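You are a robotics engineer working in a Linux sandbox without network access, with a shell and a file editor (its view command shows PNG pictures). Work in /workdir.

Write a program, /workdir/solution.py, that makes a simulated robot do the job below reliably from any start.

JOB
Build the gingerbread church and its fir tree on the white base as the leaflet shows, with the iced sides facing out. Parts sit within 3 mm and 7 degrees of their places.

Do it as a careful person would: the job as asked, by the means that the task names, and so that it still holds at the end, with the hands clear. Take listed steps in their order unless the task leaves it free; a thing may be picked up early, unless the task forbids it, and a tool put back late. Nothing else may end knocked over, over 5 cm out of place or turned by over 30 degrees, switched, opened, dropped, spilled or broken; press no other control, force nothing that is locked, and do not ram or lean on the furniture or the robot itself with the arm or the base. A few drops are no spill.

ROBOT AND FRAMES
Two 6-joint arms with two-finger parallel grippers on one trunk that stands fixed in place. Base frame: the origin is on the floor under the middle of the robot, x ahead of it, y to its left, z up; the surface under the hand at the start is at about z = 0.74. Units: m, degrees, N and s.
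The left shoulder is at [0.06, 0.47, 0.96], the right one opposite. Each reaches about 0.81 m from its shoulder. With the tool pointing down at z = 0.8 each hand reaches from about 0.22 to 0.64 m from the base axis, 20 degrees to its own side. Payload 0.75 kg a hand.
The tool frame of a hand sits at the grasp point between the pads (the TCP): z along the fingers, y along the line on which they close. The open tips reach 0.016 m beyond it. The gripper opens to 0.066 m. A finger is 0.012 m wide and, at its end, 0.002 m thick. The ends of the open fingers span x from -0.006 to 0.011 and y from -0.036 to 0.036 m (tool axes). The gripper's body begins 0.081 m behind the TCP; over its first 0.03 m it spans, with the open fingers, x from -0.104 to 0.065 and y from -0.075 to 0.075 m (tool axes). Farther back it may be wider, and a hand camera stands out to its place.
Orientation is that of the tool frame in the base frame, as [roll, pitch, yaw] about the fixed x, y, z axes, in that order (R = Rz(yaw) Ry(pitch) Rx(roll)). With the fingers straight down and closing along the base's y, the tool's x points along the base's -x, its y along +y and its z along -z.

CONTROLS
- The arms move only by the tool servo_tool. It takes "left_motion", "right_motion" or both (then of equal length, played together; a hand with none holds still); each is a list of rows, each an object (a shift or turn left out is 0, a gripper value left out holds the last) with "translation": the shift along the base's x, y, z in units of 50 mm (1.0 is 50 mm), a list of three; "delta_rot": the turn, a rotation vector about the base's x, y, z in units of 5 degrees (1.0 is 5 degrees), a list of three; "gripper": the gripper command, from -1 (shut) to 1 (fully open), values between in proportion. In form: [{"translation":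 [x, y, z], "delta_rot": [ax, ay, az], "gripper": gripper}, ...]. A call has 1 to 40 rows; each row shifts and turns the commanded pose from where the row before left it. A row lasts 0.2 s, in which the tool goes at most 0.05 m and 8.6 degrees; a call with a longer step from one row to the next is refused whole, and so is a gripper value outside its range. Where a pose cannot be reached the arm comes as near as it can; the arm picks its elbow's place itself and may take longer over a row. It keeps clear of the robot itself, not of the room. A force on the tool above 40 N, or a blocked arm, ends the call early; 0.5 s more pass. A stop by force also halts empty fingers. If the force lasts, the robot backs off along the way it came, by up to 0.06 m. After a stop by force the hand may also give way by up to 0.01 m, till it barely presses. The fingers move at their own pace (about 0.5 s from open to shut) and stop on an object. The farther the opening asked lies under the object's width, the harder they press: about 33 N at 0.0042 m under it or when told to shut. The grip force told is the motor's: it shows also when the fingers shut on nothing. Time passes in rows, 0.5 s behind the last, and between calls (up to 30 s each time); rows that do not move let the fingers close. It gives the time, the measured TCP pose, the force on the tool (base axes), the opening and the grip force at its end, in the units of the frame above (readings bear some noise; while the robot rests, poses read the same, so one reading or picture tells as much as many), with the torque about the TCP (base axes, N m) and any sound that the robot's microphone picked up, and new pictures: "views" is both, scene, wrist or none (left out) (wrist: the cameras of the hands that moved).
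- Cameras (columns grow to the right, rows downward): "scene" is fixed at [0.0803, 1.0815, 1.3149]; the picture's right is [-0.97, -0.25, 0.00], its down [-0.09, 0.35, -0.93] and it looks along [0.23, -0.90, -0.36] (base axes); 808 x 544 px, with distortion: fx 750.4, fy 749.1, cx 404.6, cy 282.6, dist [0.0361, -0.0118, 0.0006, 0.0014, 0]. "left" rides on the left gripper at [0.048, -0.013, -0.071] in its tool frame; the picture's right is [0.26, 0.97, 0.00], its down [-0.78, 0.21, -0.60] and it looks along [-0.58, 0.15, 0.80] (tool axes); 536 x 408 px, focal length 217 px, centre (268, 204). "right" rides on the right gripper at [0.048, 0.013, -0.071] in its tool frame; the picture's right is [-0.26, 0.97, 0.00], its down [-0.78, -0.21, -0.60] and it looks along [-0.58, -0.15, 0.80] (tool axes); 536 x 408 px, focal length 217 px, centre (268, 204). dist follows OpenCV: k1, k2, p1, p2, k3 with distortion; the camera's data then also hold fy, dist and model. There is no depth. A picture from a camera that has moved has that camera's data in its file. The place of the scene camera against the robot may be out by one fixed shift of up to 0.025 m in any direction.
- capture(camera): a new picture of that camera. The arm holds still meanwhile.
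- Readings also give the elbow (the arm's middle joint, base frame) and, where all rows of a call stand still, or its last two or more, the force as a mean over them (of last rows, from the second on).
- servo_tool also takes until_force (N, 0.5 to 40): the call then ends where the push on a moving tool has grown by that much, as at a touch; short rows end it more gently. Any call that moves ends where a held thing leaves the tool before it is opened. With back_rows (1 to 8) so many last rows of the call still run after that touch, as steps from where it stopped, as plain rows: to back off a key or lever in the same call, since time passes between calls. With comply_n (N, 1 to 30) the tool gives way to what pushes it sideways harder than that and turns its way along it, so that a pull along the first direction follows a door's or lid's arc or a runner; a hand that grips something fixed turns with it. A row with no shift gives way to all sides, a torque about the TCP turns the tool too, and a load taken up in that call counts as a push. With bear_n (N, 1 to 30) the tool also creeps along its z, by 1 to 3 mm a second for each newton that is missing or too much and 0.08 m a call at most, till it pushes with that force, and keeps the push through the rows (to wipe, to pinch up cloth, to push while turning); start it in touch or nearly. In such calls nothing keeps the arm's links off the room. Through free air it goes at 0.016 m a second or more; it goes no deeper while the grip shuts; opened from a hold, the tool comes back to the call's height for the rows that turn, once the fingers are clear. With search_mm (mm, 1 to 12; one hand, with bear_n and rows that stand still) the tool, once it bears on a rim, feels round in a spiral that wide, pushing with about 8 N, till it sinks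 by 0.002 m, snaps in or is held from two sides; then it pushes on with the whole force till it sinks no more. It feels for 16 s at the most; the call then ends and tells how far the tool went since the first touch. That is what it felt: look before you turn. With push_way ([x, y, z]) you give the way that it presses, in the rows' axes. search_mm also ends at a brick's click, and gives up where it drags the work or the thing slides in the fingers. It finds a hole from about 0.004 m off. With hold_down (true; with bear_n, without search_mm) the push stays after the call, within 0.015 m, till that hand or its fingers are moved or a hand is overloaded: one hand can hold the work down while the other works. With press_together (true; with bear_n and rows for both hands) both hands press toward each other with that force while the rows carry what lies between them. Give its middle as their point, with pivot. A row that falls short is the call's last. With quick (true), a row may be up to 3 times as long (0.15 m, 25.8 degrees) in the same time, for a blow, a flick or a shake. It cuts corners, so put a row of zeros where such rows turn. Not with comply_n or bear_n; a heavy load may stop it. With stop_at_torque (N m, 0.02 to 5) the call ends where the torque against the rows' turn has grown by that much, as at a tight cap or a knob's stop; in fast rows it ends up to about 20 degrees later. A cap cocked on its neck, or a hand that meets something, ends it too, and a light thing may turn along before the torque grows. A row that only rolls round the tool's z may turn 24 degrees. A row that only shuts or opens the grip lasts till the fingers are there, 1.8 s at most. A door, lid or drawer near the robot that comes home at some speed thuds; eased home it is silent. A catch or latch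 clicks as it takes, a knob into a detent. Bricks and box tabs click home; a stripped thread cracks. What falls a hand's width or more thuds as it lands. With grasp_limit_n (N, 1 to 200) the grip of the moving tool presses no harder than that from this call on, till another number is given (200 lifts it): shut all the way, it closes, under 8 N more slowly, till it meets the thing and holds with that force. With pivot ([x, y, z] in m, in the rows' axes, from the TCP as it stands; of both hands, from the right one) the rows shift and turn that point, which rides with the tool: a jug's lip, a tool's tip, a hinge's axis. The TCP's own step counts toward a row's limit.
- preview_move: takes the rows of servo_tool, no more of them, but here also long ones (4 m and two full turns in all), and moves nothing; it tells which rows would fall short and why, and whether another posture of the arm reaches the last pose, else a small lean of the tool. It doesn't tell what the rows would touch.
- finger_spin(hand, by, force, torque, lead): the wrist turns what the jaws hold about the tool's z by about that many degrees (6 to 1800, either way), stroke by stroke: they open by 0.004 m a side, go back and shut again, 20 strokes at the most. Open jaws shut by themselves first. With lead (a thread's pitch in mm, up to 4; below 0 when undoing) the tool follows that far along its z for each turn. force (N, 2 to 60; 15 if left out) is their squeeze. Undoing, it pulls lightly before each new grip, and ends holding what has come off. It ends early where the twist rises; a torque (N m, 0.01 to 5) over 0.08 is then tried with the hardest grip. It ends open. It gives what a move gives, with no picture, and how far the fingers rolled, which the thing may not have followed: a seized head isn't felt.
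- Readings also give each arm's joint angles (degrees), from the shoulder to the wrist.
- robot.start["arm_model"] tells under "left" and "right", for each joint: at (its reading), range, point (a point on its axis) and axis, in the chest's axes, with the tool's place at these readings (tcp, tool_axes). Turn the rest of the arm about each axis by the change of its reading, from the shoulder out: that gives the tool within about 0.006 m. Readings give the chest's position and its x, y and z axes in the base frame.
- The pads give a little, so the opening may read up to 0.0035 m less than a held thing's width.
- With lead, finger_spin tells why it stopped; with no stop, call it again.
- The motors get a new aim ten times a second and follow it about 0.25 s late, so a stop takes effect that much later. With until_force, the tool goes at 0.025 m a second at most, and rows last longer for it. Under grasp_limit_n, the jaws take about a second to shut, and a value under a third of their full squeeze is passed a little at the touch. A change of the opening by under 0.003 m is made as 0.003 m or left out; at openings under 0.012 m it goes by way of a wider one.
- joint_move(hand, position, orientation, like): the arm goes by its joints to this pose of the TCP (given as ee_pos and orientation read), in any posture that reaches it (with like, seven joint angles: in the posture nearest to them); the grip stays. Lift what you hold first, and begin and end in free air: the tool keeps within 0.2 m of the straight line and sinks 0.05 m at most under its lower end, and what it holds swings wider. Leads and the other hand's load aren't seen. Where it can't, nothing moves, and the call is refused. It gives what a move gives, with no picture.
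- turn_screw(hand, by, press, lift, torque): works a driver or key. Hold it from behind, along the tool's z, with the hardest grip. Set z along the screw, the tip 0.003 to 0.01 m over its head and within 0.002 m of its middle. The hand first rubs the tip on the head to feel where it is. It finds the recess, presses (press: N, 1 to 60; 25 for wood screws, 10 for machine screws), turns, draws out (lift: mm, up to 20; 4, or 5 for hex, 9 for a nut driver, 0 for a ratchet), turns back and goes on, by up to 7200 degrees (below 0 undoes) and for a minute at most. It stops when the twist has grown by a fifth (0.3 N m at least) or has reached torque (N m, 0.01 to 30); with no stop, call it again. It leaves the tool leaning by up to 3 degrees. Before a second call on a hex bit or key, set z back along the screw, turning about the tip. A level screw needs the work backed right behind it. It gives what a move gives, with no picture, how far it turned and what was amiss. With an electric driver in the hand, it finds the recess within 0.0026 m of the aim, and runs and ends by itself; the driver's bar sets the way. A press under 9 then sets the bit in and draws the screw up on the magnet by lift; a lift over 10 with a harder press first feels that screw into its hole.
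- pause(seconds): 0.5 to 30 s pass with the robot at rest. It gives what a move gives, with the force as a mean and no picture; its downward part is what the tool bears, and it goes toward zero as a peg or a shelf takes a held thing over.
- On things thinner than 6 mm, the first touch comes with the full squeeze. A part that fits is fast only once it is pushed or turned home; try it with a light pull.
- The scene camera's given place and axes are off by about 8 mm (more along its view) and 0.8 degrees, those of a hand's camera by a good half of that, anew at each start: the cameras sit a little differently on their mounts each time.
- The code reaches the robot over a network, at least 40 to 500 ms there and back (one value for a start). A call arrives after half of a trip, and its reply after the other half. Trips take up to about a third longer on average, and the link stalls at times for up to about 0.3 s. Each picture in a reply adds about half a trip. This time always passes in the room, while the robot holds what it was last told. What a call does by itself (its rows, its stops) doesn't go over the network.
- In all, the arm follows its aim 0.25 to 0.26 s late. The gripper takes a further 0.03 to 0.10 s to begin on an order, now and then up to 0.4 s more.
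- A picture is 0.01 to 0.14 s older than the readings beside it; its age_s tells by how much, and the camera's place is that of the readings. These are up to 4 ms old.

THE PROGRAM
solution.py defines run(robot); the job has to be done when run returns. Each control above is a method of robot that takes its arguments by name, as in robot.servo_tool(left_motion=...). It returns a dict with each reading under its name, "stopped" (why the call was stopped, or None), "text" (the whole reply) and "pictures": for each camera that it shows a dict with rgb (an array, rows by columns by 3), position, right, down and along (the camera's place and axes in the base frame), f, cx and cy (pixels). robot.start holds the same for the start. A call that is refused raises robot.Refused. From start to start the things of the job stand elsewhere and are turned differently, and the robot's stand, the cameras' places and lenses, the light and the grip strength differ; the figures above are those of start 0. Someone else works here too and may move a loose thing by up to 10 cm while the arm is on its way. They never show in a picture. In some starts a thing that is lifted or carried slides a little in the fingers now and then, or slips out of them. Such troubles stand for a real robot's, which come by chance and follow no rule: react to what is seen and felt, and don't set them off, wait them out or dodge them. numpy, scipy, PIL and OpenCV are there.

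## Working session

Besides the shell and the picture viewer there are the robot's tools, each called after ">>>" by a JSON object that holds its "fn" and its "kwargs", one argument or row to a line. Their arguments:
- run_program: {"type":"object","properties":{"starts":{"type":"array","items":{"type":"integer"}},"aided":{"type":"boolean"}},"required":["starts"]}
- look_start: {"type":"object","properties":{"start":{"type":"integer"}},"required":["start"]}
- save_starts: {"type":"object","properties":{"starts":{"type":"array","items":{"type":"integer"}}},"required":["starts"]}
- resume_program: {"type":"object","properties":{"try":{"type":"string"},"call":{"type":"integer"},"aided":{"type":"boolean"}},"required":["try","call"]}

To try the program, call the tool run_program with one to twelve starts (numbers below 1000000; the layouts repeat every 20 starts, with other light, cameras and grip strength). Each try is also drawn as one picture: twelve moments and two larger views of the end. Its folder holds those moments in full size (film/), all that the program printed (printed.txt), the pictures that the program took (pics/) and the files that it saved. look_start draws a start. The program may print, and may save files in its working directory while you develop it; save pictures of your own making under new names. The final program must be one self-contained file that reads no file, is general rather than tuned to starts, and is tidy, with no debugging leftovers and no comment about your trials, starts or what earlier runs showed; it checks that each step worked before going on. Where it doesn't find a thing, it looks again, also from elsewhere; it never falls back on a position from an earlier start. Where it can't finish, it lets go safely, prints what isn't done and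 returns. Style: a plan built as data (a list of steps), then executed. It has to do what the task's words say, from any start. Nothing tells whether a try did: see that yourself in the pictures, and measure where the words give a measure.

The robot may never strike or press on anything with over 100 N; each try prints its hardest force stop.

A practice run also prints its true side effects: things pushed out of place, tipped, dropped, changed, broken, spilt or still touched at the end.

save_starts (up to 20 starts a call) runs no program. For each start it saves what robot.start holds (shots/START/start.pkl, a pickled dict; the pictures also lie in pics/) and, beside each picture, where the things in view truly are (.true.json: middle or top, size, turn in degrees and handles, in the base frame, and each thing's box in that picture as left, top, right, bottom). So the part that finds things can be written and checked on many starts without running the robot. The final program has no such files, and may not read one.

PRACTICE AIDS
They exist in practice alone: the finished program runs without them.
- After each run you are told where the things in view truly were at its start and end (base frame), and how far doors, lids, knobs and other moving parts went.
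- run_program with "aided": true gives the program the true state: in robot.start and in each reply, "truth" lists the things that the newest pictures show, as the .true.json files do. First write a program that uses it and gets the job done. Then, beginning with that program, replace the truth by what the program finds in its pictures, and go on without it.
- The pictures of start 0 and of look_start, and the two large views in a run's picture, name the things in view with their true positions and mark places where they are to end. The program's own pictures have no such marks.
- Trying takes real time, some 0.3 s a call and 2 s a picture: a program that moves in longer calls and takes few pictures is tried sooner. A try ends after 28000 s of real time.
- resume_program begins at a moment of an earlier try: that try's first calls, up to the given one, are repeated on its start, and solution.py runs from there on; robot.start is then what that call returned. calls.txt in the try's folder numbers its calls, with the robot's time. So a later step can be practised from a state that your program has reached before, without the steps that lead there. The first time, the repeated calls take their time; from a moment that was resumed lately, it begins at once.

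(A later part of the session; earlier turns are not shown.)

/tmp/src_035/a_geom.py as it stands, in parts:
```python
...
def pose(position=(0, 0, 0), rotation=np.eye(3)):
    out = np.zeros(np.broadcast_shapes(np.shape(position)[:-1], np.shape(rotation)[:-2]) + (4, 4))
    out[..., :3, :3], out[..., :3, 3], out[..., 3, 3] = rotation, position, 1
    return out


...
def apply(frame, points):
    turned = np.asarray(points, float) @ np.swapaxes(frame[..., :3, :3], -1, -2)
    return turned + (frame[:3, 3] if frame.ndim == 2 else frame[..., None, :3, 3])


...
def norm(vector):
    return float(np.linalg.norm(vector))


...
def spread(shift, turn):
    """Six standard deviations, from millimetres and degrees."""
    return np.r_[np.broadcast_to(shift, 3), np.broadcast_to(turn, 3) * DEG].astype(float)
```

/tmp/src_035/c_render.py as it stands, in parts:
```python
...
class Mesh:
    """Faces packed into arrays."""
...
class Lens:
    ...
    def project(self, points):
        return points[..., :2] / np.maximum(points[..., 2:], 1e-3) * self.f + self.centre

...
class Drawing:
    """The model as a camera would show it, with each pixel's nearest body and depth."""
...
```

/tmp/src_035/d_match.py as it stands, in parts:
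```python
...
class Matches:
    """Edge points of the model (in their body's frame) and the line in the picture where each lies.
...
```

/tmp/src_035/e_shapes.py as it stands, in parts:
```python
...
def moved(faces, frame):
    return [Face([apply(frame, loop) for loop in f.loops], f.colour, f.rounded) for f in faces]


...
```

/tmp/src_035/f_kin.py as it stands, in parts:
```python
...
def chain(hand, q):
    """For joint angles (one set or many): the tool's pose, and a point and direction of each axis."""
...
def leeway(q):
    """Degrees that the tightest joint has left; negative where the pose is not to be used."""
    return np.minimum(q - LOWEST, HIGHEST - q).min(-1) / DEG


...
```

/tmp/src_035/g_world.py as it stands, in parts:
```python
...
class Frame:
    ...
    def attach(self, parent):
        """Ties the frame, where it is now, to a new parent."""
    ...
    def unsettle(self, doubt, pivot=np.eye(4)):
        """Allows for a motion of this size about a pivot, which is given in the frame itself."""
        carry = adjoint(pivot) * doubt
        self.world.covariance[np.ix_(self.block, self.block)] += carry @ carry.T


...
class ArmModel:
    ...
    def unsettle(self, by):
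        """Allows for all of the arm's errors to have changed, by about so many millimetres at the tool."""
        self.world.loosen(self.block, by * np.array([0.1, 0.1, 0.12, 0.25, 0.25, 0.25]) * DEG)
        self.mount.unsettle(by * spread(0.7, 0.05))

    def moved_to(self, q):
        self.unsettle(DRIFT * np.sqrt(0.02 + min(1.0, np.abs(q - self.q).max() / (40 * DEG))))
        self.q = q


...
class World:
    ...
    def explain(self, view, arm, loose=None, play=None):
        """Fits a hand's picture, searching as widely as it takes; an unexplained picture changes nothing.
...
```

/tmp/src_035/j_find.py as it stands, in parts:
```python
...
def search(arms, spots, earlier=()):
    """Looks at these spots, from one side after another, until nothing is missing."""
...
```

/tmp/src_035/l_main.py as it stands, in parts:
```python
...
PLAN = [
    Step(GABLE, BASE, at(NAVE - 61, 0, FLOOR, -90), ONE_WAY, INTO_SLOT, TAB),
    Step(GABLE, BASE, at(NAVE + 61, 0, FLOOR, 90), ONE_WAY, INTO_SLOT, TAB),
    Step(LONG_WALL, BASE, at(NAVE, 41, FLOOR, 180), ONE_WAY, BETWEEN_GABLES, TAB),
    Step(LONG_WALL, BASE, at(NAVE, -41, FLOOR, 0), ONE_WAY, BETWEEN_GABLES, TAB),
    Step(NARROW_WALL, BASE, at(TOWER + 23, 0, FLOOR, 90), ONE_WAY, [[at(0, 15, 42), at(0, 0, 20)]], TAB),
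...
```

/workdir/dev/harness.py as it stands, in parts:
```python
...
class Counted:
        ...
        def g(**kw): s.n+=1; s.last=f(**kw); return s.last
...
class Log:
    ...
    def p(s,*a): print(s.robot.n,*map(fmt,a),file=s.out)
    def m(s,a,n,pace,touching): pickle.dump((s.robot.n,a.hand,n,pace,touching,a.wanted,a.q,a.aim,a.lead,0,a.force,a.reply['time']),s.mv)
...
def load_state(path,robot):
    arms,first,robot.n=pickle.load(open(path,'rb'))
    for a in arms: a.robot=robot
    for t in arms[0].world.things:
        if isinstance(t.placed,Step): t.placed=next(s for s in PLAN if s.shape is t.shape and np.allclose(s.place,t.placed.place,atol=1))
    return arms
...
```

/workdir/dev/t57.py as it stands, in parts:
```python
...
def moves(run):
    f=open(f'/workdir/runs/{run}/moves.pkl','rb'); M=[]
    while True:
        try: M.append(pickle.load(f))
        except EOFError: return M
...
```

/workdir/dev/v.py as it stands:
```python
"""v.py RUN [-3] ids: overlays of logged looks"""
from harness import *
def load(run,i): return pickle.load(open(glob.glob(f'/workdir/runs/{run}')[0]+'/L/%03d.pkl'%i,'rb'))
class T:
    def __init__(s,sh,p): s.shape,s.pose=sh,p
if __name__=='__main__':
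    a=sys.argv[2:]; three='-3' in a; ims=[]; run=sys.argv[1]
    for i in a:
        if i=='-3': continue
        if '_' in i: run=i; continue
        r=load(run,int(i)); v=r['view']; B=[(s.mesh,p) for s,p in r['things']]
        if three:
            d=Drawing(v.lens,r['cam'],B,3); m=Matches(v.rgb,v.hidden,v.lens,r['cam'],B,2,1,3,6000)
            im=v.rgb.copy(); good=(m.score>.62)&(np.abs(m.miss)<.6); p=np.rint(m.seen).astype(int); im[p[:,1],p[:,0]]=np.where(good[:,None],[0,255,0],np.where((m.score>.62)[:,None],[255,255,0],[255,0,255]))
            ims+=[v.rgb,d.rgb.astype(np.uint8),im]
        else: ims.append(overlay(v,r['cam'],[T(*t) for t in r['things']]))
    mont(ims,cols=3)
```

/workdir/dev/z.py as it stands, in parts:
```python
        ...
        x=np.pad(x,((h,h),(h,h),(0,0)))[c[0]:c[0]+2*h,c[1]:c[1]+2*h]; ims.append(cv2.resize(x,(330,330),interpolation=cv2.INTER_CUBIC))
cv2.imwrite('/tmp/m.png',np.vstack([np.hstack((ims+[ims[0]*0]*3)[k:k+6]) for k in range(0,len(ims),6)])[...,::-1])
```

```bash
cd /workdir && cat > dev/t68.py <<'E'
"""True slide at the lift, for each kind of part."""
from harness import *
import re,collections
out=collections.defaultdict(list)
for run in sorted(glob.glob('/workdir/runs/03[467]_*')+glob.glob('/workdir/runs/029_*')):
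    lines=[l for l in open(run+'/out.txt') if l[:1].isdigit()]
    for i,l in enumerate(lines):
        if ' shut ' in l and i+1<len(lines) and ' #' in lines[i+1]:
            k=int(re.search(r'#(\d+)',lines[i+1])[1]); name=re.search(r't\d+/\d+ ([a-z ]+) \d',lines[i+1])[1]
            a,b=[pickle.load(open(run+'/L/%03d.pkl'%j,'rb')) for j in (k-1,k)]
            if not a['truth'] or not b['truth'] or a['hand']!=b['hand']: continue
            n=int(l.split()[0]); f=open(run+'/moves.pkl','rb'); q=None
            while True:
                try: m=pickle.load(f)
                except EOFError: break
                if m[0]==n: q=m[6]; F=m[10]; break
            if q is None: continue
            T=chain(a['hand'],[q,b['q']])[0]
            def near(d,t):
                c=[np.array(x['centre'])*1000 for x in d['truth'] if name in x['name']]
                return min(c,key=lambda p:norm(p-t[:3,3])) if c else None
            p0,p1=near(a,T[0]),near(b,T[1])
            if p0 is None or p1 is None: continue
            s=(T[1,2,3]-T[0,2,3])-(p1[2]-p0[2]); tilt=np.degrees(np.arccos(-T[0,2,2]))
            out[name].append(s)
            if name=='fir tree top': print(run[14:],l.strip(),'slide %.1f tilt %.0f'%(s,tilt),'F',F,'lateral',np.round((p1-p0-T[1,:3,3]+T[0,:3,3])[:2],1))
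for k,v in out.items(): print(k,len(v),np.round(np.percentile(v,[5,25,50,75,95,100]),1))
E
cd dev && python t68.py
```

```text
029_start43 300 shut 1.91 6.70 3.80 slide 0.1 tilt 10 F [-0.3  1.  -0.4] lateral [1.4 0.8]
029_start49 300 shut 1.76 7.50 5.10 slide -0.3 tilt 8 F [-0.5  0.6 -0.1] lateral [1.  0.5]
029_start53 349 shut 1.35 6.80 22.90 slide -0.6 tilt 21 F [ 4.6 -4.6  0.1] lateral [-0.1  1.1]
029_start72 309 shut 1.35 7.60 4.80 slide 0.9 tilt 9 F [ 1.4 -1.5  6.6] lateral [1.3 0.2]
034_start26 338 shut 1.51 7.60 4.40 slide -0.2 tilt 12 F [ 0.7 -0.5  0.8] lateral [-1.2 -1.5]
034_start28 287 shut 1.35 6.90 19.50 slide 0.5 tilt 9 F [-4.9  3.   3.8] lateral [ 1.3 -0.5]
034_start31 329 shut 1.35 7.70 3.60 slide 6.5 tilt 12 F [-0.6 -0.6  4.5] lateral [-0.7 -0.5]
034_start35 315 shut 1.35 7.50 4.40 slide -1.2 tilt 20 F [-0.3  1.3 -0.3] lateral [0.4 1.2]
034_start36 326 shut 1.76 6.70 19.50 slide -0.5 tilt 12 F [-3.   2.4  1. ] lateral [-0.3 -1.3]
034_start39 324 shut 1.35 7.70 4.50 slide 0.5 tilt 8 F [-5.   2.5  2.9] lateral [0.8 0.4]
036_start60 297 shut 1.35 8.10 6.70 slide 0.5 tilt 19 F [ 0.8 -1.2  5.8] lateral [-2.1 -0.1]
036_start61 346 shut 1.35 7.40 3.70 slide -0.2 tilt 39 F [1.6 1.  4.4] lateral [ 0.2 -0.8]
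036_start62 327 shut 1.35 7.70 4.00 slide 0.7 tilt 10 F [ 1.8 -0.4  4.6] lateral [-1.  -0.7]
036_start63 331 shut 1.92 5.70 25.10 slide -0.7 tilt 20 F [ 2.7 -1.1 -1.7] lateral [1.2 2.4]
036_start65 304 shut 2.03 6.30 25.50 slide 0.4 tilt 8 F [ 0.4 -0.2 -0.1] lateral [-0.1  1.2]
036_start67 319 shut 1.35 7.60 5.50 slide 0.1 tilt 7 F [-0.1 -0.1  5. ] lateral [0.3 1.4]
036_start68 308 shut 1.35 7.30 17.00 slide 0.2 tilt 9 F [-0.9  0.6  1.4] lateral [ 1.1 -0.4]
036_start73 345 shut 1.74 6.80 24.40 slide -0.4 tilt 22 F [ 3.6 -1.1  0.9] lateral [1.7 0.9]
036_start74 292 shut 1.35 7.60 5.00 slide 0.1 tilt 10 F [-1.7  0.9  5.4] lateral [ 0.6 -0. ]
036_start76 282 shut 1.35 7.70 3.80 slide -0.2 tilt 12 F [ 4.9 -3.5 -0.1] lateral [-1.2 -0.5]
036_start79 353 shut 1.35 6.90 17.50 slide 0.3 tilt 8 F [ 2.6 -2.   6.5] lateral [0.1 0.4]
036_start92 343 shut 1.35 7.60 4.70 slide -0.2 tilt 9 F [ 0.  -0.7 -1.3] lateral [ 0.9 -0.6]
037_start15 19 shut 3.10 7.10 9.90 slide -1.0 tilt 7 F [1.6 0.4 0.3] lateral [1.4 1.3]
037_start15 38 shut 1.35 7.60 4.80 slide -0.4 tilt 10 F [ 3.  -2.4  6.4] lateral [0.5 0.4]
037_start15 65 shut 2.20 45.50 5.30 slide 0.3 tilt 6 F [-1.1 -0.1  3.2] lateral [0.4 1.1]
037_start60 15 shut 3.10 7.30 11.00 slide -0.3 tilt 10 F [ 3.3 -2.3  6.3] lateral [ 0.1 -0.7]
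037_start60 50 shut 1.92 45.80 3.10 slide 0.3 tilt 4 F [-1.2  1.4  0.2] lateral [-0.6  0.9]
037_start61 15 shut 3.10 6.90 21.50 slide 0.3 tilt 11 F [-1.8  0.5  1.4] lateral [-0.3 -1.2]
037_start63 16 shut 3.10 6.40 8.10 slide -0.1 tilt 20 F [ 3.2 -3.6  4.8] lateral [0.6 1.7]
037_start63 37 shut 1.35 5.70 23.90 slide -1.3 tilt 21 F [-2.4  2.9 -3.2] lateral [2.8 0.4]
037_start65 16 shut 3.10 6.30 25.50 slide -0.2 tilt 8 F [-1.9  1.9  3.7] lateral [0.7 0.9]
037_start65 32 shut 1.35 7.30 3.80 slide 0.1 tilt 10 F [-2.9  2.  -0.8] lateral [-1.8  1.1]
037_start65 49 shut 2.20 6.30 22.70 slide 0.4 tilt 7 F [ 2.6 -0.6  7.3] lateral [-0.9  1. ]
037_start65 224 shut 3.10 6.60 10.00 slide 0.3 tilt 6 F [-2.5  1.8  1.6] lateral [2.5 0.2]
037_start65 243 shut 1.59 6.90 3.20 slide -0.8 tilt 25 F [ 0.7 -1.   3.6] lateral [0.4 0.1]
037_start65 258 shut 2.20 5.90 26.50 slide -0.3 tilt 19 F [ 2.3 -2.4  2.5] lateral [-0.4  1. ]
037_start73 24 shut 1.35 7.80 5.70 slide -0.5 tilt 20 F [ 6.  -5.5 -0.4] lateral [1.7 1.5]
037_start73 61 shut 2.20 42.50 23.40 slide -0.3 tilt 22 F [0.9 0.3 2.3] lateral [ 0.1 -0.7]
037_start73 82 shut 1.35 45.20 4.90 slide -0.5 tilt 4 F [ 1.5 -2.2  1.1] lateral [0.9 0.3]
037_start73 97 shut 2.20 42.50 23.40 slide 0.2 tilt 3 F [ 0.6 -2.   0.3] lateral [0.4 0.7]
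gable wall 48 [-0.9 -0.1  0.1  0.5  1.1 18.3]
long wall 48 [-0.7 -0.2 -0.   0.3  0.5 10.5]
narrow tower wall 48 [-1.5 -0.8 -0.5 -0.2  0.2 29.3]
wide tower wall 46 [-1.3 -0.8 -0.5 -0.2  0.2  0.3]
roof 52 [-1.4 -1.  -0.5 -0.2  0.2  0.6]
peppermint stick 42 [-0.7 -0.3 -0.   0.3  0.6  0.7]
tower lid 32 [-1.4 -1.  -0.8 -0.4  0.   0.4]
fir tree foot 22 [-1.3 -0.8 -0.4 -0.1  0.1  0.5]
spire foot 22 [-0.7 -0.1  0.3  0.5  0.9  1.1]
fir tree top 40 [-1.  -0.4 -0.1  0.3  0.7  6.5]
spire top 22 [-1.  -0.8 -0.4  0.4  0.6  0.7]
```

```bash
cd /workdir && cat > dev/t69.py <<'E'
from harness import *
from v import load
a=sys.argv[1:]; ims=[]
for i in a:
    if '_' in i: run=i; continue
    r=load(run,int(i)); v=r['view']; B=[(s.mesh,p) for s,p in r['things']]
    d=Drawing(v.lens,r['cam'],B,3); m=Matches(v.rgb,v.hidden,v.lens,r['cam'],B,2,1,3,6000)
    im=v.rgb.copy(); good=(m.score>.62)&(np.abs(m.miss)<.6); p=np.rint(m.seen).astype(int); im[p[:,1],p[:,0]]=np.where(good[:,None],[0,255,0],np.where((m.score>.62)[:,None],[255,255,0],[255,0,255]))
    s,P=r['things'][r['focus']]; c=v.lens.project(apply(inv(r['cam'])@P,s.middle)).astype(int)
    cut=lambda x:cv2.resize(x[c[1]-60:c[1]+60,c[0]-60:c[0]+60],None,fx=4,fy=4,interpolation=cv2.INTER_CUBIC)
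    ims.append(np.hstack([cut(x) for x in (v.rgb,d.rgb.astype(np.uint8),im)]))
cv2.imwrite('/tmp/m.png',np.vstack(ims)[...,::-1])
E
cd dev && python t69.py 037_start73 23 24 25
```

```text
(no output)
```

View /tmp/m.png

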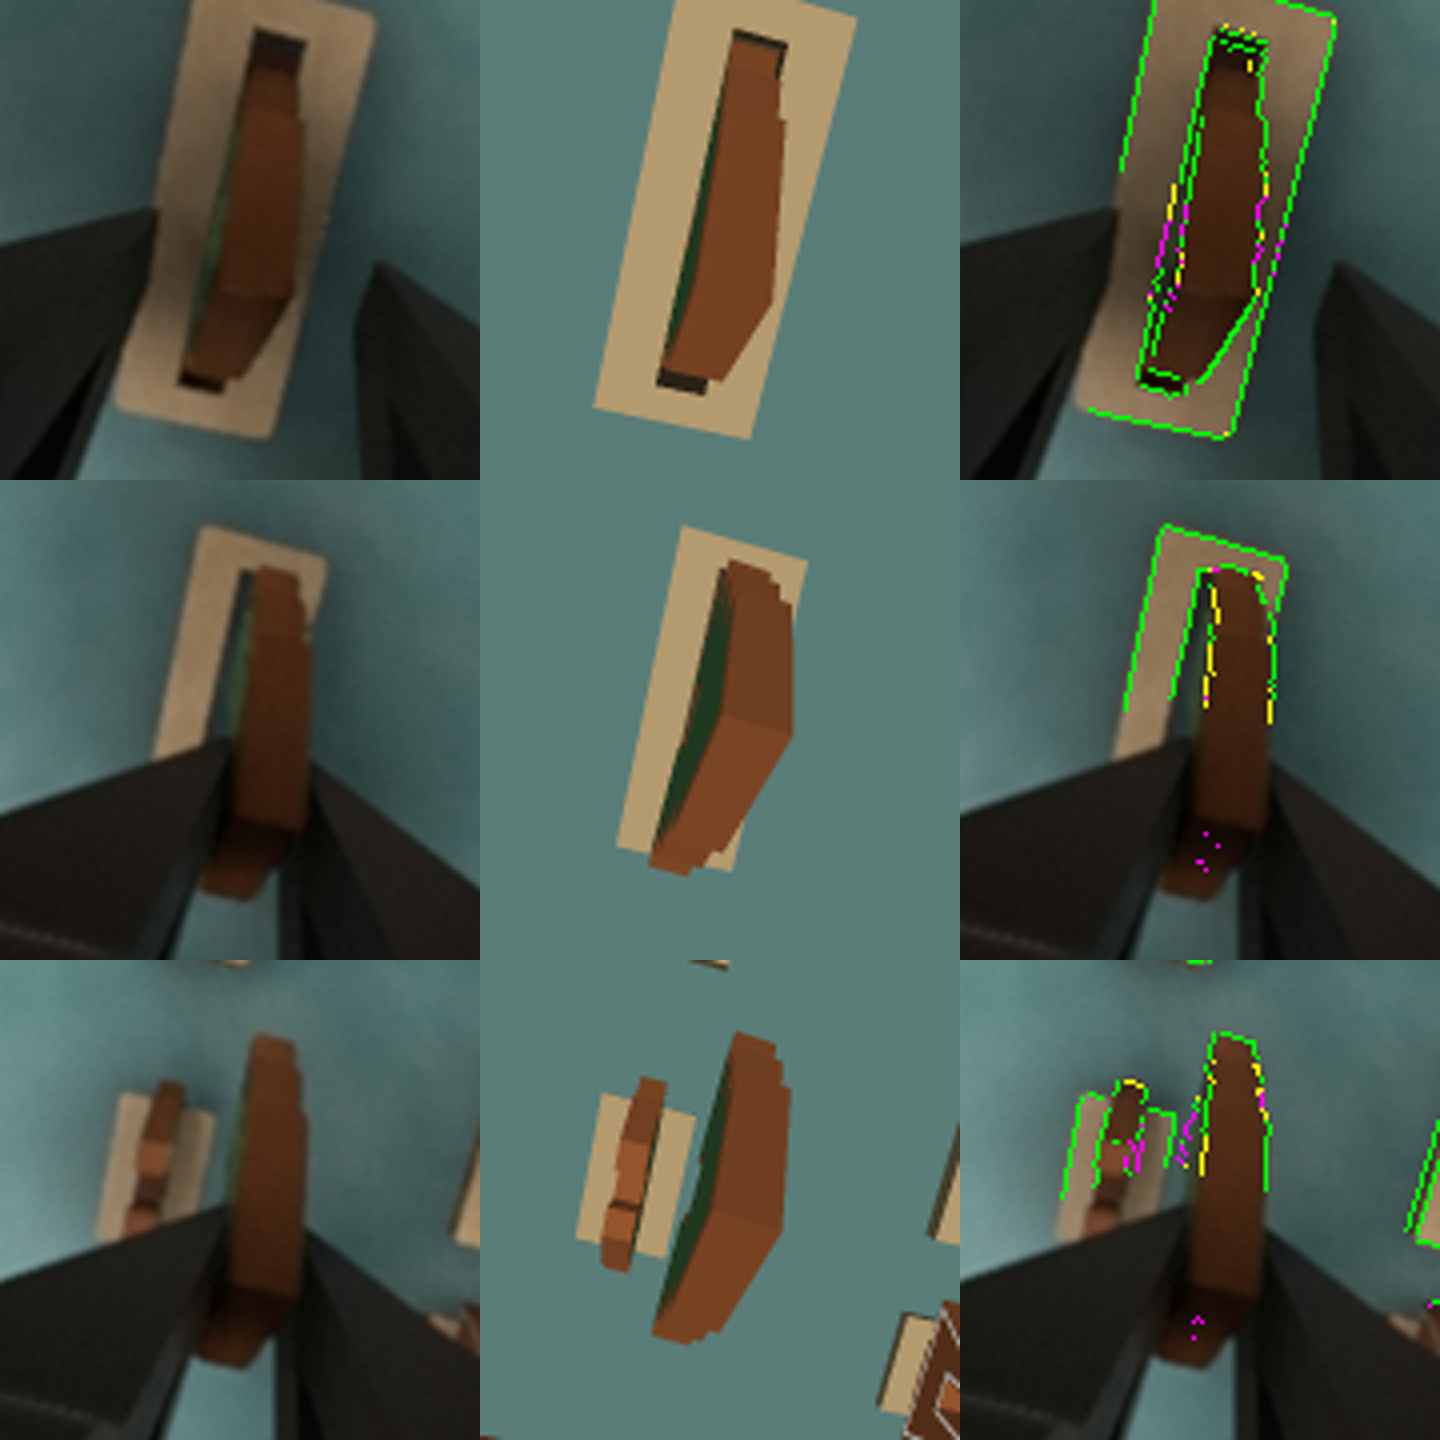

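```bash
cd /workdir && cat src/g_world.py
```

```text
from f_kin import *  # DEV

# ---------------------------------------------------------------- what is believed about the room
# One Kalman filter holds the errors of both arms, of their cameras and of every thing's pose.

DRIFT = 0.25  # millimetres by which a long move makes the tool's place less sure


def adjoint(frame):
    """Carries a small shift and turn, given in a frame, over to the base frame."""
    out = np.zeros((6, 6))
    out[:3, :3] = out[3:, 3:] = frame[:3, :3]
    out[:3, 3:] = np.cross(frame[:3, 3], frame[:3, :3].T).T
    return out


class Frame:
    """A pose that is estimated against a parent: another frame, an arm, or nothing."""

    def __init__(self, world, parent, local, doubt):
        self.world, self.parent, self.local = world, parent, local
        self.block = world.enrol(self, doubt)

    @property
    def pose(self):
        return self.local if self.parent is None else self.parent.pose @ self.local

    def motion(self):
        """How the frame moves with each of the filter's unknowns."""
        out = np.zeros((6, self.world.size)) if self.parent is None else self.parent.motion()
        out[:, self.block] += adjoint(self.pose)
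        return out

    def correct(self, step):
        self.local = self.local @ twist(step[self.block])

    def attach(self, parent):
        """Ties the frame, where it is now, to a new parent."""
        world, place = self.world, self.pose
        change = np.eye(world.size)
        change[self.block] = adjoint(inv(place)) @ (self.motion() - parent.motion())
        world.covariance = change @ world.covariance @ change.T
        world.loosen(self.block, spread(0.05, 0.05))
        self.parent, self.local = parent, inv(parent.pose) @ place

    def put(self, parent, place, doubt):
        """Forgets where the frame was and starts anew at the given place."""
        self.parent, self.local = parent, inv(parent.pose) @ place
        self.world.covariance[self.block, :] = self.world.covariance[:, self.block] = 0
        self.world.loosen(self.block, doubt)

    def unsettle(self, doubt, pivot=np.eye(4)):
        """Allows for a motion of this size about a pivot, which is given in the frame itself."""
        carry = adjoint(pivot) * doubt
        self.world.covariance[np.ix_(self.block, self.block)] += carry @ carry.T


class Thing(Frame):
    def __init__(self, world, shape, parent, local, doubt):
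        super().__init__(world, parent, local, doubt)
        self.shape, self.name, self.mesh = shape, shape.name, shape.mesh
        self.edges, self.match = 0, 0.0  # in the last picture: edge points due, and the share found
        self.area, self.alike = 0, 0.0  # pixels due, and the share that had its colours
        self.placed, self.due = False, np.eye(4)  # the step that placed it, and its proper pose on the base
        self.stand, self.snug = None, True  # snug: its place leaves it next to no play
        self.haunts = []  # once it has been lost: the poses at which it is likeliest to turn up

    def level(self):
        """The room's axes at the thing's middle, in its own frame."""
        return pose(self.shape.middle, self.pose[:3, :3].T)


def bodies(things):
    return [(thing.mesh, thing.pose) for thing in things]


class ArmModel:
    """Where a tool truly is for given joint readings: the arm's mount is a little out, and so is each joint."""

    def __init__(self, world, hand):
        self.world, self.hand = world, hand
        self.q, self.opening, self.local = np.zeros(6), WIDEST, np.zeros(6)
        self.block = world.enrol(self, np.array([1.2, 0.7, 0.6, 3.5, 2, 3.5]) * DEG)
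        self.mount = Frame(world, None, pose(shoulder(hand)), spread((5, 4, 1.5), (0.3, 0.6, 0.1)))
        self.camera = Frame(world, self, camera_mount(hand), spread(4, 0.4))

    @property
    def displacement(self):
        return self.mount.pose @ pose(-shoulder(self.hand))

    def linkage(self, q):
        """The true pose of the tool, and a true point and direction of each axis."""
        (tool, points, axes), off = chain(self.hand, q + self.local), self.displacement
        return off @ tool, apply(off, points), axes @ off[:3, :3].T

    def tool_at(self, q):
        return self.linkage(q)[0]

    def joints_for(self, tool):
        return joints(self.hand, inv(self.displacement) @ tool) - self.local

    @property
    def pose(self):
        return self.tool_at(self.q)

    def motion(self):
        _, points, axes = self.linkage(self.q)
        out = self.mount.motion()
        out[:, self.block] = np.c_[np.cross(points, axes), axes].T
        return out

    def correct(self, step):
        self.local = self.local + step[self.block]

    def unsettle(self, by):
        """Allows for all of the arm's errors to have changed, by about so many millimetres at the tool."""
        self.world.loosen(self.block, by * np.array([0.1, 0.1, 0.12, 0.25, 0.25, 0.25]) * DEG)
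        self.mount.unsettle(by * spread(0.7, 0.05))

    def moved_to(self, q):
        self.unsettle(DRIFT * np.sqrt(0.02 + min(1.0, np.abs(q - self.q).max() / (40 * DEG))))
        self.q = q


class View:
    """A picture, its lens and the pixels in it that tell nothing."""

    def __init__(self, picture):
        self.rgb = np.asarray(picture["rgb"])
        height, width = self.rgb.shape[:2]
        self.lens = Lens(picture["f"], picture["cx"] - 0.5, picture["cy"] - 0.5, width, height)
        self.hidden = np.zeros((height, width), bool)

    def cropped(self, pixels, margin):
        """The part of the view around these pixels (row, column), in whole blocks of eight."""
        top, left = np.maximum(pixels.min(0) - margin, 0) // 8 * 8
        bottom, right = np.minimum(pixels.max(0) + margin, self.hidden.shape) // 8 * 8
        part = copy(self)
        part.rgb, part.hidden = self.rgb[top:bottom, left:right], self.hidden[top:bottom, left:right]
        part.lens = Lens(self.lens.f, *(self.lens.centre - (left, top)), right - left, bottom - top)
        return part

    def hide_hands(self, camera, arms):
        hands = np.max([hand_mask(self.lens, inv(arm.pose) @ camera, arm.opening) for arm in arms], 0)
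        away = cv2.distanceTransform(1 - hands, cv2.DIST_L2, 3)
        soft = cv2.GaussianBlur(self.rgb, (3, 3), 0)
        black = ((soft.max(2) < 95) & (np.ptp(soft, axis=2) < 16) & (away < 25)).astype(np.uint8)
        black = cv2.dilate(cv2.erode(black, np.ones((11, 11), np.uint8)), np.ones((15, 15), np.uint8))
        self.hidden = (away < 3) | (black > 0)


# Passes of a fit: the picture's scale, the pixels searched, and the misses (full pixels) still heeded.
CLOSE = ((0.5, 4, 5, 1.5), (1.0, 3, 2.5, 0.8), (1.0, 2, 1.0, 0.6))
WIDE = ((0.25, 4, 12, 4), (0.5, 5, 8, 2), *CLOSE)
WIDER = ((0.125, 4, 25, 8), (0.125, 4, 16, 6), *WIDE)
SHAPE_DOUBT = np.r_[spread(0.12, 0.2), 0.3, 0.3, 0.3]  # how far a picture may mislead about a pose and three sizes


# How a thing may have moved about a pivot in its own frame: as a rule, and at most.
Play = namedtuple("Play", "pivot near far")


def skin(thing, count):
    """Points all over a thing, about so many on its largest side: where each lies, the way it faces, and its hue."""
    cell = np.sqrt(np.prod(np.sort(thing.shape.size)[1:]) / count)
    lens, rows = Lens(5000 / cell, 50, 50, 101, 101), []
    for turn in (*rx(np.arange(4) * np.pi / 2), *ry(np.array([-1, 1]) * np.pi / 2)):
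        camera = pose(thing.shape.middle, turn) @ pose(-5000 * UP)
        face_at, nearness, colours, _ = render(lens, camera, [(thing.mesh, np.eye(4))])
        v, u = np.nonzero(face_at)
        points = apply(camera, lens.rays(np.c_[u, v]) / nearness[v, u, None])
        rows.append(np.c_[points, np.tile(-turn[:, 2], (len(u), 1)), hue(colours)[face_at[v, u]]])
    return np.split(np.vstack(rows).astype(np.float32), (3, 6), axis=1)


class Palette:
    """How well a picture's colours speak for poses of one thing, given where the others are."""

    def __init__(self, view, camera, thing, count):
        self.lens, self.camera = view.lens.scaled(0.5), camera
        self.points, self.normals, self.hues = skin(thing, count)
        rgb, hidden = (cv2.resize(image.astype(np.float32), None, None, 0.5, 0.5, cv2.INTER_AREA)
                       for image in (view.rgb, view.hidden))
        rest = Drawing(self.lens, camera, bodies(other for other in thing.world.things if other is not thing))
        self.seen, self.nearness = hue(balanced(rgb, rest.rgb, hidden == 0)), rest.nearness + hidden
        self.new = ((np.linalg.norm(self.seen - hue(rest.rgb), axis=2) > CLOSE_HUE) | (rest.owner <= 0)) & (hidden == 0)
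        main_hues = hue(thing.mesh.colours[0]), np.median(self.hues[abs(self.normals[:, 1]) > 0.5], 0)
        own, ground = (np.min([np.linalg.norm(self.seen - one, axis=2) for one in hues], 0)
                       for hues in (main_hues, hue(np.array([TEAL, WOOD]))))
        self.tolerance = np.minimum(CLOSE_HUE, 2 * ground).astype(np.float32)
        self.plain = cv2.morphologyEx(np.uint8(own < self.tolerance), cv2.MORPH_CLOSE, np.ones((5, 5), np.uint8)) > 0

    def showing(self, places):
        """For each pose and each point of the skin: its pixel's row and column, and how large it shows there."""
        local = (inv(self.camera) @ places).astype(np.float32)
        turns = local[:, :3, :3].swapaxes(1, 2)
        near = self.points @ turns + local[:, None, :3, 3]
        facing = np.maximum(-np.einsum("ijk,ijk->ij", near, self.normals @ turns), 0) / np.linalg.norm(near, axis=2)
        u, v = np.moveaxis(np.rint(np.clip(self.lens.project(near), -1, 9999)).astype(int), -1, 0)
        inside = (u >= 0) & (v >= 0) & (u < self.lens.width) & (v < self.lens.height)
        pixels = v * inside, u * inside
        enlarged = (150 / np.clip(near[..., 2], 40, 150)) ** 2
        return pixels, facing * enlarged * (inside & (self.nearness[pixels] * near[..., 2] < 1))

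    def worth(self, places):
        """For each pose, how much of the thing's visible skin shows its colours, less how much does not."""
        pixels, shown = self.showing(places)
        alike = ((self.seen[pixels] - self.hues) ** 2).sum(-1) < self.tolerance[pixels] ** 2
        found = np.maximum(alike, 0.5 * self.plain[pixels])
        return (shown * np.where(found > 0, found * (0.1 + 0.9 * self.new[pixels]), -1)).sum(1)


def hunt(thing, play, worth, toll):
    """The move within its play that gives a thing the worthiest pose, and what that gains over staying."""
    chance = np.random.default_rng(0)
    steps = chance.uniform(-1, 1, (3000, 6)) * play.far
    steps[:1200, 3:] = 0
    for size in (0.12, 0.06, 0.03, 0):
        moves = play.pivot @ twist(steps) @ inv(play.pivot)
        scores = worth(thing.pose @ moves) - toll * np.linalg.norm(steps / (play.far + 1e-9), axis=1)
        steps = np.repeat(steps[np.argsort(-scores)[:30]], 16, 0)
        steps[1:] += size * play.far * chance.normal(size=steps[1:].shape)
    return moves[scores.argmax()], scores.max() - worth(thing.pose[None])[0]


def likely_moves(view, camera, thing, play):
    """Yields moves after which a thing's edges, or its colours, would lie clearly better on the picture's."""
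    things, palette = thing.world.things, Palette(view, camera, thing, 400)
    found = Matches(view.rgb, view.hidden, view.lens, camera, bodies(things), 2, 0.5)
    own = np.nonzero(found.body == things.index(thing))[0][:160]
    if len(own) >= 10:
        whole = palette.showing(thing.pose[None])[1].sum() + 5
        for worth in (lambda places: found.likeness(own, inv(camera) @ places),
                      lambda places: palette.worth(places) / whole):
            move, gain = hunt(thing, play, worth, 0.02)
            if gain > 0.06:
                yield move


class World:
    def __init__(self):
        self.members, self.covariance = [], np.zeros((0, 0))
        self.things, self.missing = [], []  # those whose places are known, and those still to be found
        self.spots = []  # where to look to see the whole mat

    @property
    def size(self):
        return len(self.covariance)

    def enrol(self, member, doubt):
        block = np.arange(self.size, self.size + len(doubt))
        self.members.append(member)
        self.covariance = np.pad(self.covariance, (0, len(doubt)))
        self.loosen(block, doubt)
        return block

    def loosen(self, block, doubt):
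        self.covariance[block, block] += np.square(doubt)

    def state(self):
        return self.covariance.copy(), [dict(vars(thing)) for thing in self.things], [m.local for m in self.members]

    def restore(self, state):
        self.covariance = state[0].copy()
        for thing, attributes in zip(self.things, state[1]):
            vars(thing).update(attributes)
        for member, local in zip(self.members, state[2]):
            member.local = local

    def add(self, shape, parent, local, doubt):
        self.things.append(Thing(self, shape, parent, local, doubt))
        return self.things[-1]

    def the(self, shape):
        return next(thing for thing in self.things if thing.shape is shape)

    def jostle(self):
        """Allows for the work to have been nudged."""
        for thing in self.things:
            if thing.shape is BASE:
                thing.unsettle(spread((0.2, 0.2, 0), (0, 0, 0.08)))
            elif thing.placed:
                thing.unsettle(spread(0.1 if thing.snug else (0.6, 0.6, 0.2), 0.3))

    def shift(self, step):
        for member in self.members:
            member.correct(step)

    def pin(self, frame, other, spot, wanted, doubt):
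        """Takes it as measured that a frame has the wanted pose against another, judged at a spot of that other."""
        back = inv(other.pose @ spot)
        miss = untwist(back @ other.pose @ wanted @ inv(back @ frame.pose))
        link = adjoint(back) @ (frame.motion() - other.motion())
        gain = self.covariance @ link.T @ np.linalg.inv(link @ self.covariance @ link.T + np.diag(doubt ** 2))
        self.shift(gain @ miss)
        self.covariance = self.covariance - gain @ link @ self.covariance

    def evidence(self, view, camera, things, found, tolerance, trust):
        """Sums up what the matched edges say, as information about the filter's unknowns."""
        eye, eye_motion = camera.pose, camera.motion()
        information, pull = np.zeros((self.size, self.size)), np.zeros(self.size)
        for number, thing in enumerate(things):
            own = found.body == number
            thing.edges, thing.match = int(own.sum()), 0.0
            thing.area, thing.alike = found.area[number], found.alike[number] / (found.area[number] + 1)
            if thing.edges < 6:
                continue
            points, across = apply(thing.pose, found.points[own]), found.across[own]
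            near = apply(inv(eye), points)
            miss = ((found.seen[own] - view.lens.project(near)) * across).sum(1)
            weight = np.clip((found.score[own] - 0.55) / 0.3, 0, 1) / (1 + (miss / tolerance) ** 2) ** 2
            thing.match = float(np.mean(weight > 0.2))
            if thing.match < trust:
                continue
            slope = np.c_[across, -(across * near[:, :2]).sum(1) / near[:, 2]] * view.lens.f / near[:, 2:]
            slope, middle = slope @ eye[:3, :3].T, points.mean(0)
            stretch = (slope @ thing.pose[:3, :3]) * (found.points[own] - thing.shape.middle) / thing.shape.size
            rows = np.c_[slope, np.cross(points - middle, slope), stretch]
            square = rows.T @ (rows * weight[:, None]) / tolerance ** 2
            cap = np.linalg.inv(np.eye(9) + square * SHAPE_DOUBT ** 2)
            link = adjoint(pose(-middle)) @ (thing.motion() - eye_motion)
            information += link.T @ (cap[:6] @ square[:, :6] @ link)
            pull += link.T @ (cap[:6] @ (rows.T @ (weight * miss))) / tolerance ** 2
        return information, pull

    def fit(self, view, camera, passes=CLOSE, things=None):
        """Adjusts all poses until the drawn edges lie on those in the picture."""
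        things = self.things if things is None else things
        prior, total = np.linalg.inv(self.covariance), np.zeros(self.size)
        for scale, reach, first, last in passes:
            found = Matches(view.rgb, view.hidden, view.lens, camera.pose, bodies(things), reach, scale)
            for tolerance in np.geomspace(first, last, 4):
                information, pull = self.evidence(view, camera, things, found, tolerance, 0.25 * (reach <= 2))
                step = np.linalg.solve(prior + information, pull - prior @ total)
                self.shift(step)
                total += step
        covariance = np.linalg.inv(prior + information)
        self.covariance = (covariance + covariance.T) / 2

    def agreement(self, without=None):
        """The share of the model's edges that the last fit found."""
        things = [thing for thing in self.things if thing is not without]
        return (sum(thing.match * thing.edges for thing in things) + 20) / (sum(thing.edges for thing in things) + 30)

    def explain(self, view, arm, loose=None, play=None):
        """Fits a hand's picture, searching as widely as it takes; an unexplained picture changes nothing.

        The loose thing counts as moved within its play if that explains the picture clearly better.
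        """
        before, fits = self.state(), []
        for passes, slack in ((CLOSE, 0.0), (WIDE, 1.5), (WIDER, 5.0)):
            self.restore(before)
            arm.unsettle(slack)
            start = self.state()
            self.fit(view, arm.camera, passes)
            fits.append((self.agreement(loose) - 0.04 * len(fits), start, self.state()))
            if max(fit[0] for fit in fits) > 0.7 - 0.15 * len(fits):
                break
        agreement, start, fitted = max(fits, key=lambda fit: fit[0])
        self.restore(fitted if agreement > 0.22 else (before[0], fitted[1], before[2]))
        self.said = [round(fit[0], 2) for fit in fits]  # DEV
        if not loose or loose.match > 0.8:
            return
        best, bar, count = self.state(), max(loose.match + 0.09, 0.27), 1.15 * loose.match * loose.edges + 15
        steady = loose.local  # DEV
        self.said += [round(loose.match, 2)]  # DEV
        for jump in (np.eye(4), *likely_moves(view, arm.camera.pose, loose, play)):
            self.restore(start)
            loose.local = loose.local @ jump
            loose.unsettle(play.near, play.pivot)
            self.fit(view, arm.camera, WIDE)
            self.said += [round(loose.match, 2)]  # DEV
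            better = loose.match > bar and loose.match * loose.edges > count
            if better and self.agreement(loose) > max(agreement - 0.15, 0.22):
                best, bar = self.state(), loose.match + 0.03
                self.said += ["TAKEN", untwist(inv(steady @ play.pivot) @ loose.local @ play.pivot)]  # DEV
        self.restore(best)
```

```bash
cd /workdir && sed -n 1,110p src/e_shapes.py
```

```text
from d_match import *  # DEV

# ---------------------------------------------------------------- the shapes of the kit
# A standing part's frame is at the middle of its lower edge: x along it, z up, the icing towards -y.

BROWN, WHITE, TEAL, WOOD = (150, 85, 45), (215, 213, 205), (90, 125, 120), (180, 155, 112)
RED, GREEN, YELLOW, BLUE = (175, 30, 35), (40, 115, 50), (190, 150, 20), (40, 85, 160)
CHOCOLATE, SHADOW, FIR = (58, 42, 38), (130, 128, 122), (58, 102, 58)
THICK, SLOT, TAB = 7.7, 8.7, 12.0  # a plate's thickness, a slot's width, a tab's height
BASE_TOP = 18.0
FLOOR = BASE_TOP - TAB


def rectangle(width, height, x=0.0, y=0.0):
    return np.array([[-1, -1], [1, -1], [1, 1], [-1, 1]]) * [width / 2, height / 2] + [x, y]


def circle(radius, x=0.0, y=0.0):
    angles = np.arange(16) * np.pi / 8
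    return np.c_[np.cos(angles), np.sin(angles)] * radius + [x, y]


def mirrored(*half):
    half = np.array(half, float)
    return np.vstack([half, (half[half[:, 0] > 0] * [-1, 1])[::-1]])


def arch(half, sill, spring, tip, x=0.0):
    return mirrored((half, sill), (half, spring), (0.74 * half, 0.44 * spring + 0.56 * tip), (0, tip)) + [x, 0]


def tabbed(tab, *rest):
    return mirrored((tab / 2, 0), (tab / 2, TAB), (rest[0][0], TAB), *rest)


def inset(loop, by):
    runs = np.roll(loop, -1, 0) - loop
    inward = runs[:, ::-1] * [-1, 1] / np.linalg.norm(runs, axis=1)[:, None]
    before = np.roll(inward, 1, 0)
    return loop + by * (inward + before) / np.maximum(1 + (inward * before).sum(1), 0.4)[:, None]


def lifted(loop, z):
    return np.c_[loop, np.full(len(loop), z)]


def band(lower, upper, colour, rounded=False):
    corners = zip(lower, np.roll(lower, -1, 0), np.roll(upper, -1, 0), upper)
    return [Face([quad], colour, rounded) for quad in corners]


def slab(outline, bottom, top, colour, side=None, pockets=(), floor=0.0, inside=None):
    faces = [Face([lifted(outline, top)] + [lifted(p[::-1], top) for p in pockets], colour),
             Face([lifted(outline[::-1], bottom)], colour)]
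    faces += band(lifted(outline, bottom), lifted(outline, top), side or colour)
    for pocket in pockets:
        faces += band(lifted(pocket[::-1], floor), lifted(pocket[::-1], top), inside)
        faces.append(Face([lifted(pocket, floor)], inside))
    return faces


def lathed(profile, colour):
    rings = [lifted(circle(radius), z) for radius, z in profile]
    ends = [Face([rings[-1]], colour, True), Face([rings[0][::-1]], colour, True)]
    return [face for lower, upper in zip(rings, rings[1:]) for face in band(lower, upper, colour, True)] + ends


def piping(loop, z, height):
    """A line of white icing along a loop."""
    outer, inner = inset(loop, -0.65), inset(loop, 0.65)[::-1]
    sides = [band(lifted(edge, z), lifted(edge, z + height), WHITE) for edge in (outer, inner)]
    return [Face([lifted(outer, z + height), lifted(inner, z + height)], WHITE, True), *sides[0], *sides[1]]


def moved(faces, frame):
    return [Face([apply(frame, loop) for loop in f.loops], f.colour, f.rounded) for f in faces]


def plate(outline, border=None, windows=(), green_above=None, both_sides=False):
    half = THICK / 2
    lines = ([] if border is None else [border]) + [loop for loop, _ in windows]
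    patches = windows if green_above is None else [(inset(outline[outline[:, 1] >= green_above], 0.8), FIR)]
    icing = [face for loop in lines for face in piping(loop, half, 0.25 if both_sides else 0.7)]
    icing += [Face([lifted(loop, half + 0.3)], colour) for loop, colour in patches]
    if both_sides:
        icing += moved(icing, pose(rotation=ry(np.pi)))
    return moved(slab(outline, -half, half, BROWN) + icing, pose(rotation=rx(np.pi / 2)))


def wall(width, height, tab, *windows):
    border = mirrored((width / 2 - 2.9, 15.5), (width / 2 - 2.9, height - 2.5))
    return plate(tabbed(tab, (width / 2, height)), border, windows)


def lattice(z):
    """The roof's border and its crossing lines of icing."""
    faces = piping(rectangle(138, 58), z, 1.1)
    for middle, slope in product(np.arange(-84, 85, 28), (-1, 1)):
        low, high = np.clip([middle - 29, middle + 29], -69, 69)
        bead = slab(rectangle((high - low) * np.sqrt(2), 1.3), 0, 1.1, WHITE)
        faces += moved(bead[0:5:2], at((low + high) / 2, slope * ((low + high) / 2 - middle), z, 45 * slope))
    return faces


def upright(*bands):
    """Boxes (middle, half size) around a plate, from (half width, bottom, top)."""
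    return [((0, 0, (low + high) / 2), (half, 4.5, (high - low) / 2)) for half, low, high in bands]


class Shape:
```

```bash
cd /workdir && cat > dev/t70.py <<'E'
"""Replays the looks of a pick with several drawn thicknesses."""
from harness import *
import re,k_skills
from multiprocessing import Pool
def job(a):
    run,stepno,scales=a
    lines=[l for l in open(run+'/out.txt') if l[:1].isdigit()]
    try: i=next(k for k,l in enumerate(lines) if 'STEP %d '%stepno in l)
    except StopIteration: return
    seq=[]; last=None
    for l in lines[i+1:]:
        if 'TROUBLE' in l or 'STEP' in l or '->' in l: return
        if ' shut ' in l:
            if seq[-1][0]=='shut': seq.pop()
            seq.append(('shut',int(l.split()[0]),*map(float,l.split()[-2:])))
        elif ' #' in l:
            seq.append(('look',int(re.search(r'#(\d+)',l)[1])))
            if len(seq)>2 and seq[-3][0]=='shut': break
    f=open(run+'/moves.pkl','rb'); Q={}
    with suppress(EOFError):
        while True: m=pickle.load(f); Q[m[0]]=m[6]
    tl=lines[i+1]; out=[]
    for s in scales:
        class R: pass
        arms=load_state(run+'/state%02d.pkl'%stepno,R()); w=arms[0].world; res=[]; part=None
        for e in seq:
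            if e[0]=='look':
                d=pickle.load(open(run+'/L/%03d.pkl'%e[1],'rb')); arm=next(a for a in arms if a.hand==d['hand'])
                if part is None:
                    part=w.things[d['focus']]; part.mesh=Mesh(moved(part.shape.mesh.faces,np.diag([1,s,1,1.])))
                arm.moved_to(d['q']); arm.opening=d['opening']; w.explain(d['view'],arm); res.append(part.match)
            else:
                arm.moved_to(Q[e[1]]); hold=inv(part.pose)@arm.pose@pose(PAD)
                grip=min(GRIPS[part.shape],key=lambda g:norm(gap(g.tool,inv(part.pose)@arm.pose)*[1,1,1,50,50,50]))
                part.attach(arm); part.unsettle(spread((0.3, 1.0, 0.3), (2.0, 0.7, 1.5)), hold)
                w.pin(part, arm, pose(PAD), inv(grip.tool), spread((50, 0.3, 50), (.8, 50, .8))); sq=e[2:]
        out.append(res[-3:])
    return run[14:],sq,np.array(out).T
if __name__=='__main__':
    scales=[.8,.85,.9,.94,.97,1]
    for stepno in map(int,sys.argv[1:]):
        with Pool(6) as p: R=[r for r in p.map(job,[(run,stepno,scales) for run in sorted(glob.glob('/workdir/runs/03[46]_*')+glob.glob('/workdir/runs/029_*'))]) if r]
        print(PLAN[stepno].shape.name,scales)
        if stepno==14:
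            for r in R: print(r[0],r[1],*[' '.join('%2.0f'%(100*x) for x in row)+' |' for row in r[2]])
        print('mean',len(R),*[' '.join('%2.0f'%(100*x) for x in row)+' |' for row in np.mean([r[2] for r in R],0)])
E
cd dev && nproc && time OMP_NUM_THREADS=1 python t70.py 14 12 13 15
```

```text
2
fir tree top [0.8, 0.85, 0.9, 0.94, 0.97, 1]
029_start43 (6.7, 3.8) 12 19 37 59 64 58 | 39 33  9  4  1  2 | 75 69 54 42 27 26 |
029_start49 (7.5, 5.1) 15 27 60 69 74 63 | 10 40 55 52 39 30 | 24 58 85 79 71 61 |
029_start53 (6.8, 22.9) 14 21 46 66 77 71 | 39 67 73 74 63 65 | 55 91 96 84 75 54 |
029_start72 (7.6, 4.8) 13 21 47 71 82 88 |  3 16 44 59 56 54 | 29 27 61 87 86 79 |
034_start26 (7.6, 4.4) 21 30 56 87 88 80 | 14 27 62 71 70 70 | 19 35 73 86 86 81 |
034_start28 (6.9, 19.5) 16 19 41 70 72 59 | 23 45 55 40 25 11 | 28 74 86 79 66 43 |
034_start31 (7.7, 3.6) 17 30 48 67 72 68 | 33 38 46 35 33 33 | 35 39 70 70 57 49 |
034_start36 (6.7, 19.5)  3 10 33 53 51 44 | 33 58 59 54 54 56 | 31 61 86 65 52 43 |
034_start39 (7.7, 4.5) 17 33 57 74 80 78 | 22 24 53 61 59 54 | 42 37 73 83 77 71 |
036_start62 (7.7, 4.0) 19 26 44 65 74 68 | 10 20 52 61 58 47 | 24 30 58 73 72 68 |
036_start63 (5.7, 25.1) 18 30 53 70 69 64 | 44 36 33 30 31 13 | 86 68 60 42 39 39 |
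036_start65 (6.3, 25.5) 15 19 31 59 64 63 | 41 42 45 44 49 53 | 68 71 55 46 31 33 |
036_start67 (7.6, 5.5) 14 20 42 58 66 65 | 28 27 44 46 41 33 | 21 17 47 75 80 65 |
036_start68 (7.3, 17.0) 16 23 39 58 68 61 |  8 29 51 54 41 35 | 26 44 82 85 70 67 |
036_start74 (7.6, 5.0) 17 24 47 62 65 56 |  6 24 50 51 46 37 | 35 52 24 31 38 41 |
036_start76 (7.7, 3.8) 18 24 40 57 59 55 | 26 20 50 59 60 48 | 23 25 64 89 91 85 |
036_start79 (6.9, 17.5) 10 16 34 59 67 63 | 11 42 53 44 29 29 | 21 47 82 82 70 68 |
036_start92 (7.6, 4.7) 11 17 41 57 58 55 |  9 21 46 50 43 31 | 30 24 36 64 73 70 |
mean 18 15 23 44 64 70 64 | 22 34 49 49 44 39 | 37 48 66 70 65 58 |
fir tree foot [0.8, 0.85, 0.9, 0.94, 0.97, 1]
mean 22  4  7 16 25 31 33 | 19 25 36 51 52 45 | 20 29 42 55 55 49 |
spire foot [0.8, 0.85, 0.9, 0.94, 0.97, 1]
mean 18  2  2  4 12 28 44 |  8  8 21 41 57 54 | 19 13 16 28 40 44 |
spire top [0.8, 0.85, 0.9, 0.94, 0.97, 1]
mean 22 10 13 19 29 42 54 | 18 20 33 45 53 49 | 16 19 28 38 44 40 |
real	5m50.700s
user	10m50.182s
sys	0m17.856s
```

```bash
cd /workdir && cat runs/037_start73/printed.txt | head; tail -12 runs/037_start73/out.txt | cut -c1-200; cd dev && python - <<'E'
from harness import *
for run,lo,hi in (('037_start60',51,54),('037_start73',62,66),('037_start73',83,86),('037_start73',98,103)):
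    f=open('/workdir/runs/%s/moves.pkl'%run,'rb')
    with suppress(EOFError):
        while True:
            m=pickle.load(f)
            if lo<=m[0]<=hi: print(run,m[0],m[1],m[2],m[3],np.round(m[6]/DEG),'leeway %.0f'%leeway(m[6][None])[0],np.round(chain(m[1],m[6][None])[0][0,:3,3]))
last=None
for p in sorted(glob.glob('/workdir/runs/037_start73/L/*.pkl')):
    d=pickle.load(open(p,'rb'))
    c=[(x['name'][-14:],x['centre']) for x in d['truth'] or [] if 'spire foot' in x['name'] or 'tree foot' in x['name']]
    if c and c!=last and d['n']>55 and d['n']<125: print(p[-7:],d['n'],c)
    last=c
print(LOWEST/DEG,HIGHEST/DEG)
E
```

```text
249 seen [1.72 -10.12 -0.56 | 0.10 0.10 0.04]
250 hover [-0.2 -1.5 -1.7] [ 7.8 -7.6 -6.6]
251 peck 20 [ 0.2 -0.5] [-0.11 -10.17 -1.37 | -0.01 0.21 0.03] 6.62 [ 0.9 -1.4  9.5] 22.60
252 hover [ 0.4 -0.1 -0.5] [ 0.9 -0.8 -5.4]
253 peck 21 [ 0.3 -0.5] [0.91 -10.47 -0.63 | -0.02 -0.19 0.03] 6.67 [ 2.6 -2.3  7.6] 22.70
254 hover [1.4 0.2 0.9] [ 8.8 -8.4 -4.4]
255 peck 22 [-0.3  1.2] [-0.91 -10.26 1.84 | -0.01 0.03 0.04] 6.97 [ 2.2 -1.6  8.8] 22.80
256 #91 l t573/1645 fir tree top 798 0.57 7863 0.99 | 0.01 -0.01 -0.05 0.57 0.57 0.57 0.00
257 #92 l t577/1659 fir tree top 807 0.56 7858 0.99 | 0.01 -0.01 -0.05 0.56 0.56 0.57 0.00
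257 seen [-0.77 -10.32 1.72 | -0.11 0.04 -0.07]
258 hover [-0.5  0.7 -0.5] [ 1.1 -0.4 -5. ]
259 peck 23 [-0.8  0.4] [-0.59 -10.31 -0.84 | -0.21 -0.06 -0.28] 6.81 [1.6 0.2 5.1] 23.20
037_start60 51 left 3 0.2 [-34.   6. 132.  -2.  46. 152.] leeway 16 [289. 310. 831.]
037_start60 52 left 1 1.0 [-44.   9. 111.  -2.  64. 142.] leeway 26 [308. 221. 899.]
037_start60 54 right 1 1.0 [ 14.   8. 124.   3.  59.  29.] leeway 36 [ 333. -393.  851.]
037_start73 62 left 3 0.2 [-30.  24. 104. -13.  71. 152.] leeway 16 [344. 260. 839.]
037_start73 63 left 1 1.0 [-38.  29.  80. -14.  88. 142.] leeway 26 [365. 174. 909.]
037_start73 66 left 3 1.0 [ -53.   52.   61.   21.   85. -127.] leeway 14 [416. 118. 807.]
037_start73 83 left 3 0.2 [-44.  42.  72.  -3.  70.  67.] leeway 24 [415. 111. 821.]
037_start73 85 left 3 1.0 [-44.  40.  79.  -5.  64. 165.] leeway 3 [402. 123. 805.]
037_start73 86 left 2 0.3 [-44.  42.  81.  -4.  60. 165.] leeway 3 [401. 123. 778.]
037_start73 98 left 3 0.2 [-45.  39.  78.  -3.  65. -16.] leeway 27 [406. 116. 822.]
037_start73 99 left 1 1.0 [-50.  56.  32.  -3.  94. -21.] leeway 2 [426.  26. 893.]
037_start73 102 left 3 1.0 [-45.  40.  78.  -2.  65. -17.] leeway 26 [404. 120. 805.]
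037_start73 103 left 2 0.3 [-45.  42.  79.  -3.  62. -18.] leeway 24 [406. 118. 788.]
061.pkl 102 [('ead spire foot', [0.403, 0.253, 0.779]), (' fir tree foot', [0.297, 0.334, 0.778])]
062.pkl 114 [('ead spire foot', [0.403, 0.253, 0.779]), (' fir tree foot', [0.298, 0.334, 0.778])]
[-150.  -95.   30. -150.   16. -168.] [150.  66. 160. 150. 120. 168.]
```

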